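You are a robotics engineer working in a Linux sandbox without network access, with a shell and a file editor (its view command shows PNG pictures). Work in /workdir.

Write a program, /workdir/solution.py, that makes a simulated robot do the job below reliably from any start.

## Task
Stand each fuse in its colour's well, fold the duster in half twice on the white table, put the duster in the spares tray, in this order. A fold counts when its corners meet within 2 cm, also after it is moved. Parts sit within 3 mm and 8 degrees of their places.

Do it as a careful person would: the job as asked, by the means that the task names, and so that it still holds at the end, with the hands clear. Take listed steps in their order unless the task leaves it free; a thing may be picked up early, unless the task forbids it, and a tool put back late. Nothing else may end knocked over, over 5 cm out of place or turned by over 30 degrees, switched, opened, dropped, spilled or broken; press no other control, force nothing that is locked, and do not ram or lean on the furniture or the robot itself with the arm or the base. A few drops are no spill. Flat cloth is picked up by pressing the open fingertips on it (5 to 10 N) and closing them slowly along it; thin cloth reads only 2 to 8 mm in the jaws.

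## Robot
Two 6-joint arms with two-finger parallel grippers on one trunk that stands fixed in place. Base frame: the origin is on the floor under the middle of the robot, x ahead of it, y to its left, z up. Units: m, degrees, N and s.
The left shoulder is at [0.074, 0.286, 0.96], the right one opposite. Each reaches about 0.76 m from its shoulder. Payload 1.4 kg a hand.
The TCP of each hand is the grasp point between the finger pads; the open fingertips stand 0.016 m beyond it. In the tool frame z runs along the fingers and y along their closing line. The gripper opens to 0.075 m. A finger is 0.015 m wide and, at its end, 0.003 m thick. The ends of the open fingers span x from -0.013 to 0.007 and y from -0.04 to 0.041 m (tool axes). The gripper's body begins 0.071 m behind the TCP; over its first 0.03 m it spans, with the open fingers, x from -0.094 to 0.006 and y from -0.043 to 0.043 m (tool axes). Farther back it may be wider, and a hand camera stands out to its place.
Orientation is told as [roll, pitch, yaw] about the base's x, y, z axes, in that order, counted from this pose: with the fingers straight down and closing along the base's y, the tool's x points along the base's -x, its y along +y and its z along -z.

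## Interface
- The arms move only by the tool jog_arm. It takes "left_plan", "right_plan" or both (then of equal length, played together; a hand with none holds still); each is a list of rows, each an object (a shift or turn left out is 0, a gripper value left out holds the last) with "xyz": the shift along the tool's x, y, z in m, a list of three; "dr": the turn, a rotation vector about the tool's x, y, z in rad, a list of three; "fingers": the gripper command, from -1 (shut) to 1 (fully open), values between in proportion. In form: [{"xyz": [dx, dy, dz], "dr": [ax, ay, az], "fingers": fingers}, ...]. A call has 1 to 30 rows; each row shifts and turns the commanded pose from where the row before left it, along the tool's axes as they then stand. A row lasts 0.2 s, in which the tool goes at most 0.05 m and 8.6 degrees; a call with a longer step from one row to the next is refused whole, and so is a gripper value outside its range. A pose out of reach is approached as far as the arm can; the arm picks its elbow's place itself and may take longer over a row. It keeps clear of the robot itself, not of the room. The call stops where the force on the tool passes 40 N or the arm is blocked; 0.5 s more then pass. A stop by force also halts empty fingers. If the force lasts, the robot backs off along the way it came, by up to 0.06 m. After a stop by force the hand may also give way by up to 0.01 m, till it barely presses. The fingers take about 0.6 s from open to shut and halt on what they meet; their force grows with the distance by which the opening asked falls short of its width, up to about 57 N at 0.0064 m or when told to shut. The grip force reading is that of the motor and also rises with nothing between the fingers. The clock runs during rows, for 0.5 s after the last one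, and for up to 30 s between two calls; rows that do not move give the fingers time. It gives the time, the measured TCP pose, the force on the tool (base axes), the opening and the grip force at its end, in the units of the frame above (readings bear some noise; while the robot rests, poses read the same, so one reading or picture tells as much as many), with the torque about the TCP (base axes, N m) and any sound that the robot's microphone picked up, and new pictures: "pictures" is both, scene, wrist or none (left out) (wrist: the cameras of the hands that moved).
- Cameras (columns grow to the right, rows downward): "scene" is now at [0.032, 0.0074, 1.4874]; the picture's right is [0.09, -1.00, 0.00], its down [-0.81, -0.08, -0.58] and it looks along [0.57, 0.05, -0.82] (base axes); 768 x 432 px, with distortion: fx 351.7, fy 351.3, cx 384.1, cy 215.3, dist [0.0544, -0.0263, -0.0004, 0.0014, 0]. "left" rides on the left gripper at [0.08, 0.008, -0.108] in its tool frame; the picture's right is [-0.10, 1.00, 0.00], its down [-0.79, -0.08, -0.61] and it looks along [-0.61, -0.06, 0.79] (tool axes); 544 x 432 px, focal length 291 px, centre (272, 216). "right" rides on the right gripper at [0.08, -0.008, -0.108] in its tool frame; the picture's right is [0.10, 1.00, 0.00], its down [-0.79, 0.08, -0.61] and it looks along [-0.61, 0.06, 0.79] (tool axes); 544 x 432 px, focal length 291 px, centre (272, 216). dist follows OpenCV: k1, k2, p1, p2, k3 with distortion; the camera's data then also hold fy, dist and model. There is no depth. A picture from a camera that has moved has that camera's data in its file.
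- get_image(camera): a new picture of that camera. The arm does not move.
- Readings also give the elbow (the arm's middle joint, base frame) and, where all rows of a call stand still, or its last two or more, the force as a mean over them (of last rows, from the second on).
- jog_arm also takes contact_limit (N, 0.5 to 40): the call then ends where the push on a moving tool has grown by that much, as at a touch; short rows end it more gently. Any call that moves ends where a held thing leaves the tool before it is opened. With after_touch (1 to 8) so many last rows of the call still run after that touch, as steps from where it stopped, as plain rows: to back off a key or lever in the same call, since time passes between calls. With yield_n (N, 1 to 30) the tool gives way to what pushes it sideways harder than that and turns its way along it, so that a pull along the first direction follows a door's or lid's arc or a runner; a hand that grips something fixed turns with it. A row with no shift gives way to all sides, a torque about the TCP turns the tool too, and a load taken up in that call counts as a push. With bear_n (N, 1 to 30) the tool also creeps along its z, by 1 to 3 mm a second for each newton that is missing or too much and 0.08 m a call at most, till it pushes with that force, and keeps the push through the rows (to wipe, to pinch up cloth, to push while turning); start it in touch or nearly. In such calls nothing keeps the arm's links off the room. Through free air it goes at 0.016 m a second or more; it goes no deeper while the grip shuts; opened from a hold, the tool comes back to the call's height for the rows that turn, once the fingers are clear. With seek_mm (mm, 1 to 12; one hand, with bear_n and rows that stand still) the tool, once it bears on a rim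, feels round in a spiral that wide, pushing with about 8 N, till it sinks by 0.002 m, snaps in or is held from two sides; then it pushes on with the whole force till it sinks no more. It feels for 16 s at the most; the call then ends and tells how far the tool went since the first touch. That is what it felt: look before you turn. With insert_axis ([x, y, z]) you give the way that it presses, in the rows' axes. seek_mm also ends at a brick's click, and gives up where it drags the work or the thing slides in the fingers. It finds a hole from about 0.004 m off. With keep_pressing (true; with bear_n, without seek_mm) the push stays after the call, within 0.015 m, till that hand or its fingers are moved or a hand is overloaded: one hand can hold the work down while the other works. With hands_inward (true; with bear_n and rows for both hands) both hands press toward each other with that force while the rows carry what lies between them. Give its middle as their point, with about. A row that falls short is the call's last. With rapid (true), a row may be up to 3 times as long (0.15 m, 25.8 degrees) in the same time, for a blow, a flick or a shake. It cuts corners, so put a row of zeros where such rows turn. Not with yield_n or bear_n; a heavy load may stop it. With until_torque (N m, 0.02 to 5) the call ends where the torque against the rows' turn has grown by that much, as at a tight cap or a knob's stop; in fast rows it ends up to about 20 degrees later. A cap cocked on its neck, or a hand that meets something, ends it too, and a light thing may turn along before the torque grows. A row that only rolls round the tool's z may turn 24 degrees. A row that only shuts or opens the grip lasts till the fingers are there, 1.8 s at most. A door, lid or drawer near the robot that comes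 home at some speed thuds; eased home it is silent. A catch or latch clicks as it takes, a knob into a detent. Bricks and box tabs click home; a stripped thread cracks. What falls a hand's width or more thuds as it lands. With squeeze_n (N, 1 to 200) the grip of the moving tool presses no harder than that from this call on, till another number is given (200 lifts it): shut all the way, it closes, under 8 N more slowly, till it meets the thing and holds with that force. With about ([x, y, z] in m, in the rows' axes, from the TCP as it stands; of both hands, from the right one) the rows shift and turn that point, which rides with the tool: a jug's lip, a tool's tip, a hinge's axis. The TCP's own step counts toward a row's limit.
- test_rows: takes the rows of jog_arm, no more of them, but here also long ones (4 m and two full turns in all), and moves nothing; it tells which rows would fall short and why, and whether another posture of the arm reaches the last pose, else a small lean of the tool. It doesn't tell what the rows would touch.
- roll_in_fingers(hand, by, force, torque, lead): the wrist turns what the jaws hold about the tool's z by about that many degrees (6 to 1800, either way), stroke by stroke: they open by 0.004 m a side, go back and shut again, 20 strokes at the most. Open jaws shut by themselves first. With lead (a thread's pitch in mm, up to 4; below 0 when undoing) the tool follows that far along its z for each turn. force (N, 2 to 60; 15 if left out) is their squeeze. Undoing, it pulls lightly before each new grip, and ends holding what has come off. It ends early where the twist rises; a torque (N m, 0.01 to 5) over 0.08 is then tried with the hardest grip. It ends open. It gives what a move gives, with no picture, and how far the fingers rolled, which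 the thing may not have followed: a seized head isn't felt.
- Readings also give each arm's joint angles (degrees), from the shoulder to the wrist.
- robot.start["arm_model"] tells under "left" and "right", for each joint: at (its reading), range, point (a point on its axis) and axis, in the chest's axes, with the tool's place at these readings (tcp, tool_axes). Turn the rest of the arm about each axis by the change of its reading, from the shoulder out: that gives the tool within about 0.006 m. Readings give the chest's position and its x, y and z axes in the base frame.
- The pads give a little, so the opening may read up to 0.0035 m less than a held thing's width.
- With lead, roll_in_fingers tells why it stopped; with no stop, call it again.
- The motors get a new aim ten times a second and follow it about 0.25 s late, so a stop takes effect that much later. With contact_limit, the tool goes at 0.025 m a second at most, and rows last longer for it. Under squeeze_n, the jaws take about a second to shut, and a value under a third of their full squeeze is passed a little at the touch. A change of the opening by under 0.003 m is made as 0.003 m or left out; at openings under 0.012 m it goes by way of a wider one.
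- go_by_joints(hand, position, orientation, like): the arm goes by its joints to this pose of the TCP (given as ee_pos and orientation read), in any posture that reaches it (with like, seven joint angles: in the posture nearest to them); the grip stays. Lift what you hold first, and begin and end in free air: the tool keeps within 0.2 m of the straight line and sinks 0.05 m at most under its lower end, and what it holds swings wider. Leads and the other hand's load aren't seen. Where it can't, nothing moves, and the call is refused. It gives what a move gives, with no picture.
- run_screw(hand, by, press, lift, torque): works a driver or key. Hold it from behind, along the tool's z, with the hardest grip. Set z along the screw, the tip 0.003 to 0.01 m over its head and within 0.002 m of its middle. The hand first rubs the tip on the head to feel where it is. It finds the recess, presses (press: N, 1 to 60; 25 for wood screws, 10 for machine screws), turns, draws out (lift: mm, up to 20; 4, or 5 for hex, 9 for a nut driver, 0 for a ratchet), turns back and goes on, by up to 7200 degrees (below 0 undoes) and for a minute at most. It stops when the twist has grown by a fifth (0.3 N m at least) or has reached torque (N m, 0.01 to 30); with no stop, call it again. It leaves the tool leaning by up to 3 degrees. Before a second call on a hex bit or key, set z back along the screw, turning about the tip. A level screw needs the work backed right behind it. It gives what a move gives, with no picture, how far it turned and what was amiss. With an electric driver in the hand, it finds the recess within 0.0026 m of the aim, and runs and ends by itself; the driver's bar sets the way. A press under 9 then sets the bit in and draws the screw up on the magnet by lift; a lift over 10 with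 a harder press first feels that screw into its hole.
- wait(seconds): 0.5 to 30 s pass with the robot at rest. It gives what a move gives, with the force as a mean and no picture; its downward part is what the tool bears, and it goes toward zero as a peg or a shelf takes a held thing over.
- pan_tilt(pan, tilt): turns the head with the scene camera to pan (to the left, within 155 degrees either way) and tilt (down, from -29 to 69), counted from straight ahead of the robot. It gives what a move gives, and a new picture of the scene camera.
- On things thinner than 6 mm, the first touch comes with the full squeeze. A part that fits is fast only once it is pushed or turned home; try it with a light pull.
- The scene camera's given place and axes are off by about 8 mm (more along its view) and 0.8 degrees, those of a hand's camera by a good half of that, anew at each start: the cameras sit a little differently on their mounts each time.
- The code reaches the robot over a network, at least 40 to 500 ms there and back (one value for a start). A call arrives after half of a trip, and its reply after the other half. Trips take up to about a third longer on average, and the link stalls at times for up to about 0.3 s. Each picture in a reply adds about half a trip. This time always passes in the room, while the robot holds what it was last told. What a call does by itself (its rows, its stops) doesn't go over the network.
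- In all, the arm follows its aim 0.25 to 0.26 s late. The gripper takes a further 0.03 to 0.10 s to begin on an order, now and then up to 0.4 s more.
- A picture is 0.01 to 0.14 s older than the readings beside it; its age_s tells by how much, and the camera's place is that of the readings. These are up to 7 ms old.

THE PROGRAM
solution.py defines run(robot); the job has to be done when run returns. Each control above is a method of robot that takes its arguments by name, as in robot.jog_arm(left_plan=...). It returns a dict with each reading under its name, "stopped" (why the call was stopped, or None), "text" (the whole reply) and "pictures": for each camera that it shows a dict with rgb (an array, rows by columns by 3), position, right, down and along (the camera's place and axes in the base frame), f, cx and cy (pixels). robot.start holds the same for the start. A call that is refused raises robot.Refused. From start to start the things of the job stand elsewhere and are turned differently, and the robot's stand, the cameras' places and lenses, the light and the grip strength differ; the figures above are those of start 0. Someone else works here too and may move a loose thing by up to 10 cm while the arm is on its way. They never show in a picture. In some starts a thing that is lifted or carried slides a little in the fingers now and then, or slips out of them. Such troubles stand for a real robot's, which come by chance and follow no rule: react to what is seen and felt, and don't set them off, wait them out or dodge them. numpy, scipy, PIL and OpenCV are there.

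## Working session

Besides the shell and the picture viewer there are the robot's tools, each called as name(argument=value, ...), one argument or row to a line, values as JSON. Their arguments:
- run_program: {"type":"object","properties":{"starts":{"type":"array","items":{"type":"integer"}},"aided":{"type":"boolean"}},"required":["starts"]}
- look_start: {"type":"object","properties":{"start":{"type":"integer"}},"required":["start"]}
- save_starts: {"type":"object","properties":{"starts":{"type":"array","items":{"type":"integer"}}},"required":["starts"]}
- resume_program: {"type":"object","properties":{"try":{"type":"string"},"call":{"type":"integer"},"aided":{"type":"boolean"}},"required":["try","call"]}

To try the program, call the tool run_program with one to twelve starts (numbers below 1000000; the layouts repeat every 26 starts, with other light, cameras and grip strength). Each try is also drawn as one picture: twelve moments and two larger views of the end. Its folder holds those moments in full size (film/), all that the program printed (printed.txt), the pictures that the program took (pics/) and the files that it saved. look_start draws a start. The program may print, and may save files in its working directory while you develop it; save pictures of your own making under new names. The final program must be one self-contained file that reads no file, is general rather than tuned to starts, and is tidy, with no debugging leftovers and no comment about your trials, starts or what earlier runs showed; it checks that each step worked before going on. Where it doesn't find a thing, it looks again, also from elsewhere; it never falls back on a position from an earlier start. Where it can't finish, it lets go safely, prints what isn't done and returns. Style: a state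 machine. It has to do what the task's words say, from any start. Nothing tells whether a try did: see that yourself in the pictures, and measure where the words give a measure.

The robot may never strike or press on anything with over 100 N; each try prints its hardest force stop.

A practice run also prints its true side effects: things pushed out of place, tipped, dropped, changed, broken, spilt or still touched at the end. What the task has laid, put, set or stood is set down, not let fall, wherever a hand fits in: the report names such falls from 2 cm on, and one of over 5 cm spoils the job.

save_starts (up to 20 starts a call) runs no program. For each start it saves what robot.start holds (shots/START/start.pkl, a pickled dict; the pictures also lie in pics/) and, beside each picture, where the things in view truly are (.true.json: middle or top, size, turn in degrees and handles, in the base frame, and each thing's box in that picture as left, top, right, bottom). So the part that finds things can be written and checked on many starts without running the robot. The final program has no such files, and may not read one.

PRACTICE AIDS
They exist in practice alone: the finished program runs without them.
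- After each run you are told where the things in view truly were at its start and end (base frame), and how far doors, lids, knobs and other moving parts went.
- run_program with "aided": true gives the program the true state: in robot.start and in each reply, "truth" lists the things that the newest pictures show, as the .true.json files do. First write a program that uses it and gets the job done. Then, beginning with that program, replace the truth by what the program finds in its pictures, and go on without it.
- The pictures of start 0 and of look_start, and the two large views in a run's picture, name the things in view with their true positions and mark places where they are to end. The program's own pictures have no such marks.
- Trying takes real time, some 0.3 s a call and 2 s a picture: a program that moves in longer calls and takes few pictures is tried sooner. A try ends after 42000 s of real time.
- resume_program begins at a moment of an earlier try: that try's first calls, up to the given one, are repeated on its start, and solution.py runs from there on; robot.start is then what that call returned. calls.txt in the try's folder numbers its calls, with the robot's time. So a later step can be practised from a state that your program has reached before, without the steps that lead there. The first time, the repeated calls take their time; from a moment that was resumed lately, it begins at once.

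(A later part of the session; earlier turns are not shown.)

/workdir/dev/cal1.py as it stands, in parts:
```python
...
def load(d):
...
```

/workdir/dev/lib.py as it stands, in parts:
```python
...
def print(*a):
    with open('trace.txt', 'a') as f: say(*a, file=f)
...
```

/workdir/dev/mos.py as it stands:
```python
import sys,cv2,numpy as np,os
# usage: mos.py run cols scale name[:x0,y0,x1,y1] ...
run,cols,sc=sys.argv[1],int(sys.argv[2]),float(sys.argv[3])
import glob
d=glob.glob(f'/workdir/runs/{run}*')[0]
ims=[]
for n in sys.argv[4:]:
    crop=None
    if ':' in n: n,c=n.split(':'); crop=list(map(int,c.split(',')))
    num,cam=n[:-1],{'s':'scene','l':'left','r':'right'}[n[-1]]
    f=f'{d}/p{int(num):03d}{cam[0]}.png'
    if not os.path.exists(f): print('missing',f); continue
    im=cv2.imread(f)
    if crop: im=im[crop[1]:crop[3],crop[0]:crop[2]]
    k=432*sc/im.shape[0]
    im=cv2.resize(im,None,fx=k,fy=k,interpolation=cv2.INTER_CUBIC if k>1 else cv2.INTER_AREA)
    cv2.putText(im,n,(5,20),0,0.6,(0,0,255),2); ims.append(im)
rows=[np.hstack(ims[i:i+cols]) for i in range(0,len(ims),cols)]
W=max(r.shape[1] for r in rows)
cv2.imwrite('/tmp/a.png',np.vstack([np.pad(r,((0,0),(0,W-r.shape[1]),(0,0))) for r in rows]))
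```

View /tmp/a.png

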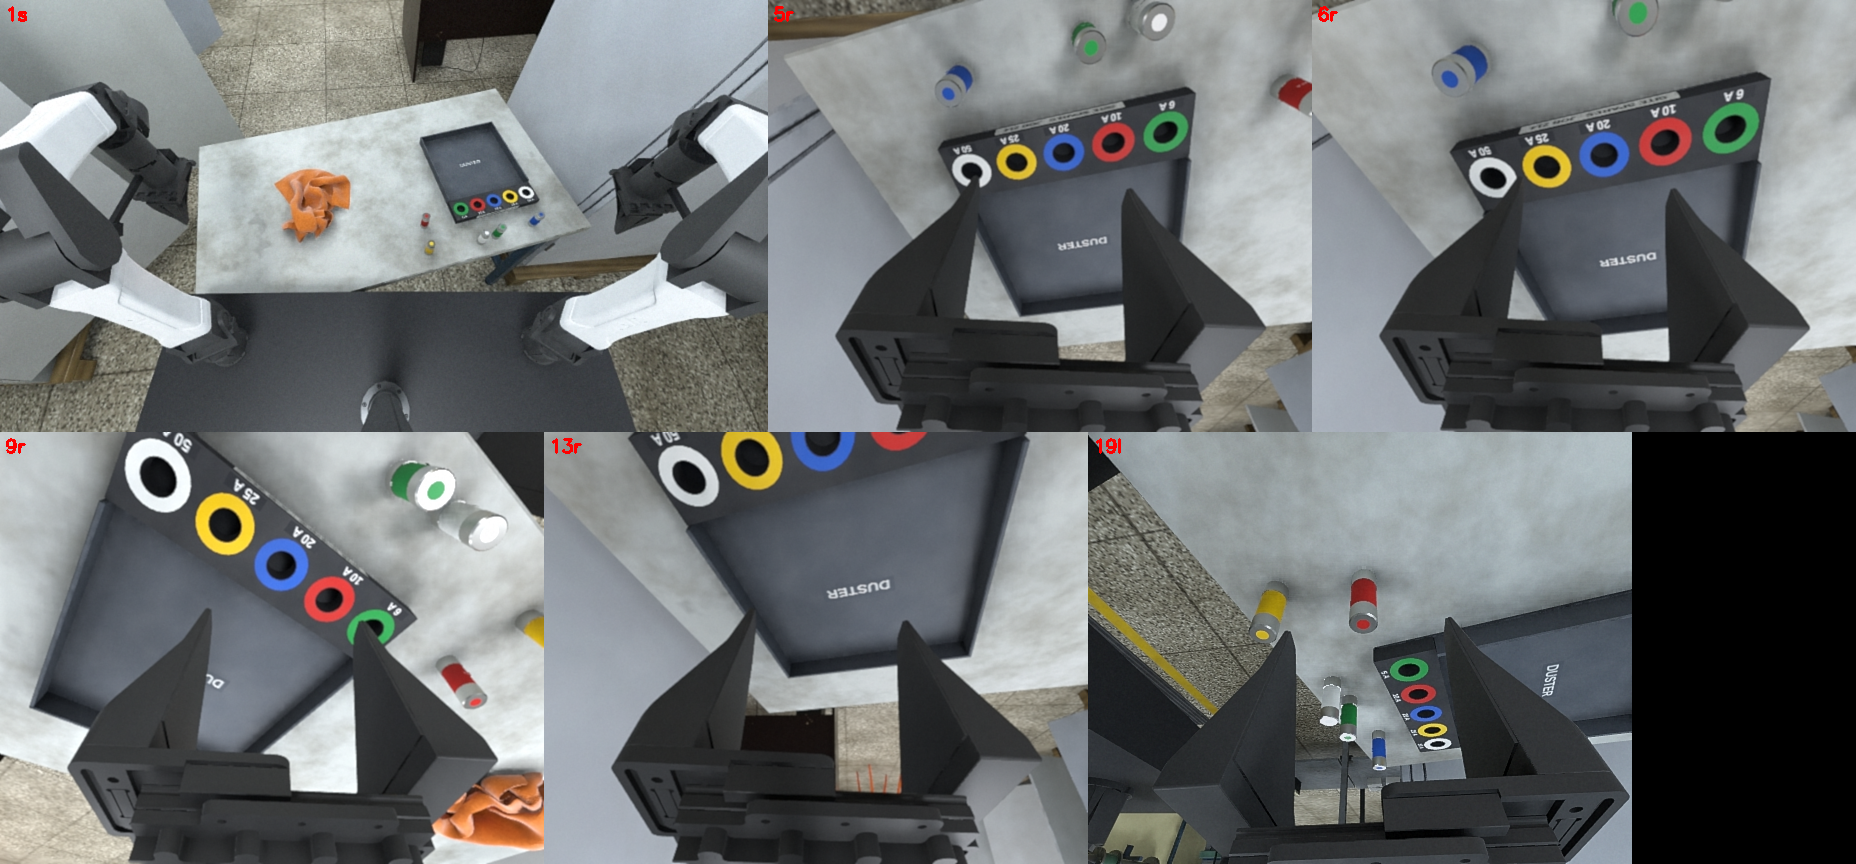

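```bash
cd /workdir && ls /tmp/cal.pkl && timeout 550 python dev/cal4.py 2>&1 | tail -20; python - <<'E'
import pickle
L=pickle.load(open('/workdir/runs/009_start1/log.pkl','rb'))
print(L[5][1]['text']); print({k:v for k,v in L[5][1].items() if k not in('text','truth')})
E
```

```text
/tmp/cal.pkl
mode 0 cost 564.0 apex [ 4.6  2.6 15.8] sag [ 0.  0.  0. -0.] bias [ 0.  0. -0.]
mode 1 cost 529.0 apex [ 4.6  2.3 15.8] sag [ 0.018  0.022  0.034 -0.024] bias [-0.  0. -0.]
   rt1 l res 0.60 tip [-0.  -0.1  0.   0.2] dq [-0.3 -1.1  0.4 -2.6 -0.1 -1.1] mt [ 4.  1. -8.] [0.3 0.2 0.5]
   rt1 r res 0.31 tip [ 0.  -0.2 -0.   0.2] dq [-0.5 -1.   0.4 -1.1  1.8 -1.6] mt [-0.  3.  2.] [ 0.3 -0.   0.5]
   t10 l res 0.45 tip [ 0.2 -0.  -0.1  0.1] dq [-0.1 -1.   0.4 -2.6 -1.1 -2.1] mt [-6.  1.  3.] [ 0.5 -0.3  0.2]
   t10 r res 0.37 tip [ 0.1 -0.2 -0.1  0.1] dq [ 0.4 -1.2  1.4 -1.7 -1.8 -0.2] mt [ 5.  0. -1.] [0.2 0.  0.4]
   t13 l res 0.42 tip [-0.8  0.   0.5  0.1] dq [ 0.6 -0.1 -0.4  0.9 -0.8 -0.3] mt [ 1. -3.  4.] [0.2 0.8 0.1]
   t13 r res 0.76 tip [-0.1 -0.2 -0.5  0.1] dq [ 0.  -1.   0.7 -1.8 -0.7  3.7] mt [ 2. -7. -3.] [-0.2 -0.2 -0.1]
   t20 l res 0.57 tip [ 0.2  0.  -0.2  0.2] dq [ 0.2 -0.7  0.1 -1.2 -0.8 -1. ] mt [ 7. -2. -8.] [0.1 0.5 0.2]
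   t20 r res 0.37 tip [ 0.2  0.1  0.1 -0. ] dq [-0.1 -1.1  1.   0.4  0.1  2.2] mt [ -4.   3. -10.] [ 0.1 -0.3  0.4]
   rt4 l res 0.49 tip [-0.1 -0.1  0.1  0.1] dq [-0.6 -0.9  0.5 -1.9  0.8 -3.2] mt [ 1. -4.  2.] [ 0.1 -0.3  0.6]
   rt4 r res 0.30 tip [-0.  -0.2  0.1 -0.2] dq [-0.7 -1.2  0.8 -0.8  1.7  0.4] mt [ 4.  4. -5.] [0.3 0.3 0.1]
   rt7 l res 0.37 tip [-0.1 -0.  -0.1  0.1] dq [-0.4 -0.2 -0.9 -0.3  1.5 -2. ] mt [ 4. -1. -3.] [ 0.5 -0.2 -0.2]
   rt7 r res 0.34 tip [-0.  -0.1 -0.1 -0.1] dq [-0.4 -1.1  1.1  1.3  0.7  1.2] mt [-2. -0.  4.] [ 0.2  0.6 -0.1]
mode 2 cost 516.0 apex [ 4.5  2.2 15.9] sag [0.032 0.006 0.052 0.002] bias [-2.25  1.76 -1.22]
clock: 8.9
left_ee_pos: [0.2953, 0.4198, 0.9487]
left_orientation: [0.1, 0.5, 0.1]
left_wrist_force: [-1.0, -0.3, -0.5]
left_ft_torque: [0.0, 0.02, -0.02]
left_grip_width: 0.0751
left_gripper_force: 0.0
left_joint angles: [-23.0, 7.8, 0.0, 103.5, 69.1, 90.3, -22.9]
left_elbow: [0.1108, 0.3219, 1.2222]
right_ee_pos: [0.3582, -0.3513, 0.9339]
right_orientation: [0.4, -0.2, 0.7]
right_wrist_force: [-1.6, 0.4, -0.7]
right_ft_torque: [-0.01, 0.0, 0.01]
right_grip_width: 0.0749
right_gripper_force: 0.1
right_joint angles: [-8.6, 16.8, 0.0, 95.7, 67.4, 89.6, -9.3]
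right_elbow: [0.155, -0.3138, 1.2129]
right joints allow a turn about the tool's z of: [130.0, -110.0]
chest position: [0.0001, -0.0001, 0.96]
chest axes: [[1.0, 0.0001, 0.0], [-0.0001, 1.0, 0.0], [0.0, 0.0, 1.0]]
head pan, tilt: [-0.8, 62.5]
{'stopped': None, 'clock': 8.9, 'left_ee_pos': [0.2953, 0.4198, 0.9487], 'left_orientation': [0.1, 0.5, 0.1], 'left_wrist_force': [-1.0, -0.3, -0.5], 'left_ft_torque': [0.0, 0.02, -0.02], 'left_grip_width': 0.0751, 'left_gripper_force': 0.0, 'left_joint angles': [-23.0, 7.8, 0.0, 103.5, 69.1, 90.3, -22.9], 'left_elbow': [0.1108, 0.3219, 1.2222], 'right_ee_pos': [0.3582, -0.3513, 0.9339], 'right_orientation': [0.4, -0.2, 0.7], 'right_wrist_force': [-1.6, 0.4, -0.7], 'right_ft_torque': [-0.01, 0.0, 0.01], 'right_grip_width': 0.0749, 'right_gripper_force': 0.1, 'right_joint angles': [-8.6, 16.8, 0.0, 95.7, 67.4, 89.6, -9.3], 'right_elbow': [0.155, -0.3138, 1.2129], "right joints allow a turn about the tool's z of": [130.0, -110.0], 'chest position': [0.0001, -0.0001, 0.96], 'chest axes': [[1.0, 0.0001, 0.0], [-0.0001, 1.0, 0.0], [0.0, 0.0, 1.0]], 'head pan, tilt': [-0.8, 62.5], 'pictures': {'right': {'position': array([ 0.2788, -0.3611,  1.0427]), 'right': array([-0.1082,  0.9942,  0.0052]), 'down': array([0.7834, 0.082 , 0.6161]), 'along': array([ 0.612 ,  0.0708, -0.7877]), 'f': 290.6, 'cx': 272.0, 'cy': 216.0, 'age_s': 0.02}}}
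```

```bash
cd /workdir && python - <<'E'
import pickle,glob
for d in sorted(glob.glob('runs/00[2-8]*')):
    try: L=pickle.load(open(d+'/log.pkl','rb'))
    except Exception as e: continue
    for tag,r in L:
        if tag=='pic': print(d,[k for k in r], r['text'][:300]); break
    seen=set()
    for tag,r in L:
        ex=[l for l in r['text'].split('\n') if not any(l.startswith(k) for k in ('clock', 'left_', 'right_', 'chest', 'head', 'left joints', 'right joints'))]
        for e in ex:
            if e[:30] not in seen and tag!='pic': seen.add(e[:30]); print('   ',tag,repr(r.get('stopped'))[:60],'|',e[:330])
E
python dev/mos.py 009_start1 2 1.5 6r:150,0,450,200 9r:250,0,544,200
```

```text
    {'left': (array([0.442, 0.25 , 0.962]), array([[-0.96592583,  0.        , -0.25881905],
       [ 0.        ,  1.        ,  0.        ],
       [ 0.25881905,  0.        , -0.96592583]])), 'right': (array([ 0.38, -0.26,  0.9 ]), array([[-1.,  0.,  0.],
       [ 0.,  1.,  0.],
       [ 0.,  0., -1.]]))} None | left hand out of reach, approached as far as the arm can: row 6 (row 6: joint 4 at its end (1 is at the shoulder); short by 0.02 m and 2.0 degrees)
     None | right hand out of reach, approached as far as the arm can: row 12 (row 12: the arm can't take that pose from this posture; short by 0.004 m and 0.0 degrees)
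    touch "stopped in row 8 (left hand): the force on the tool changed | stopped in row 8 (left hand): the force on the tool changed by as much as was asked; the commanded pose now lies on the row's line, as far along as the tool got
    pinch 'stopped in row 12 (left hand): the held thing left the tool | stopped in row 12 (left hand): the held thing left the tool; the commanded pose is now the measured one
    touch "stopped in row 12 (right hand): the force on the tool chang | stopped in row 12 (right hand): the force on the tool changed by as much as was asked; the commanded pose now lies on the row's line, as far along as the tool got
     None | left hand out of reach, approached as far as the arm can: row 10 (row 10: the arm would meet the robot's body; short by 0.01 m and 0.0 degrees)
    touch "stopped in row 6 (left hand): the force on the tool changed | stopped in row 6 (left hand): the force on the tool changed by as much as was asked; the commanded pose now lies on the row's line, as far along as the tool got
    touch "stopped in row 9 (right hand): the force on the tool change | stopped in row 9 (right hand): the force on the tool changed by as much as was asked; the commanded pose now lies on the row's line, as far along as the tool got
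    touch "stopped in row 6 (left hand): the force on the tool changed | stopped in row 6 (left hand): the force on the tool changed by as much as was asked; the commanded pose now lies on the row's line, as far along as the tool got
    touch "stopped in row 9 (right hand): the force on the tool change | stopped in row 9 (right hand): the force on the tool changed by as much as was asked; the commanded pose now lies on the row's line, as far along as the tool got
```

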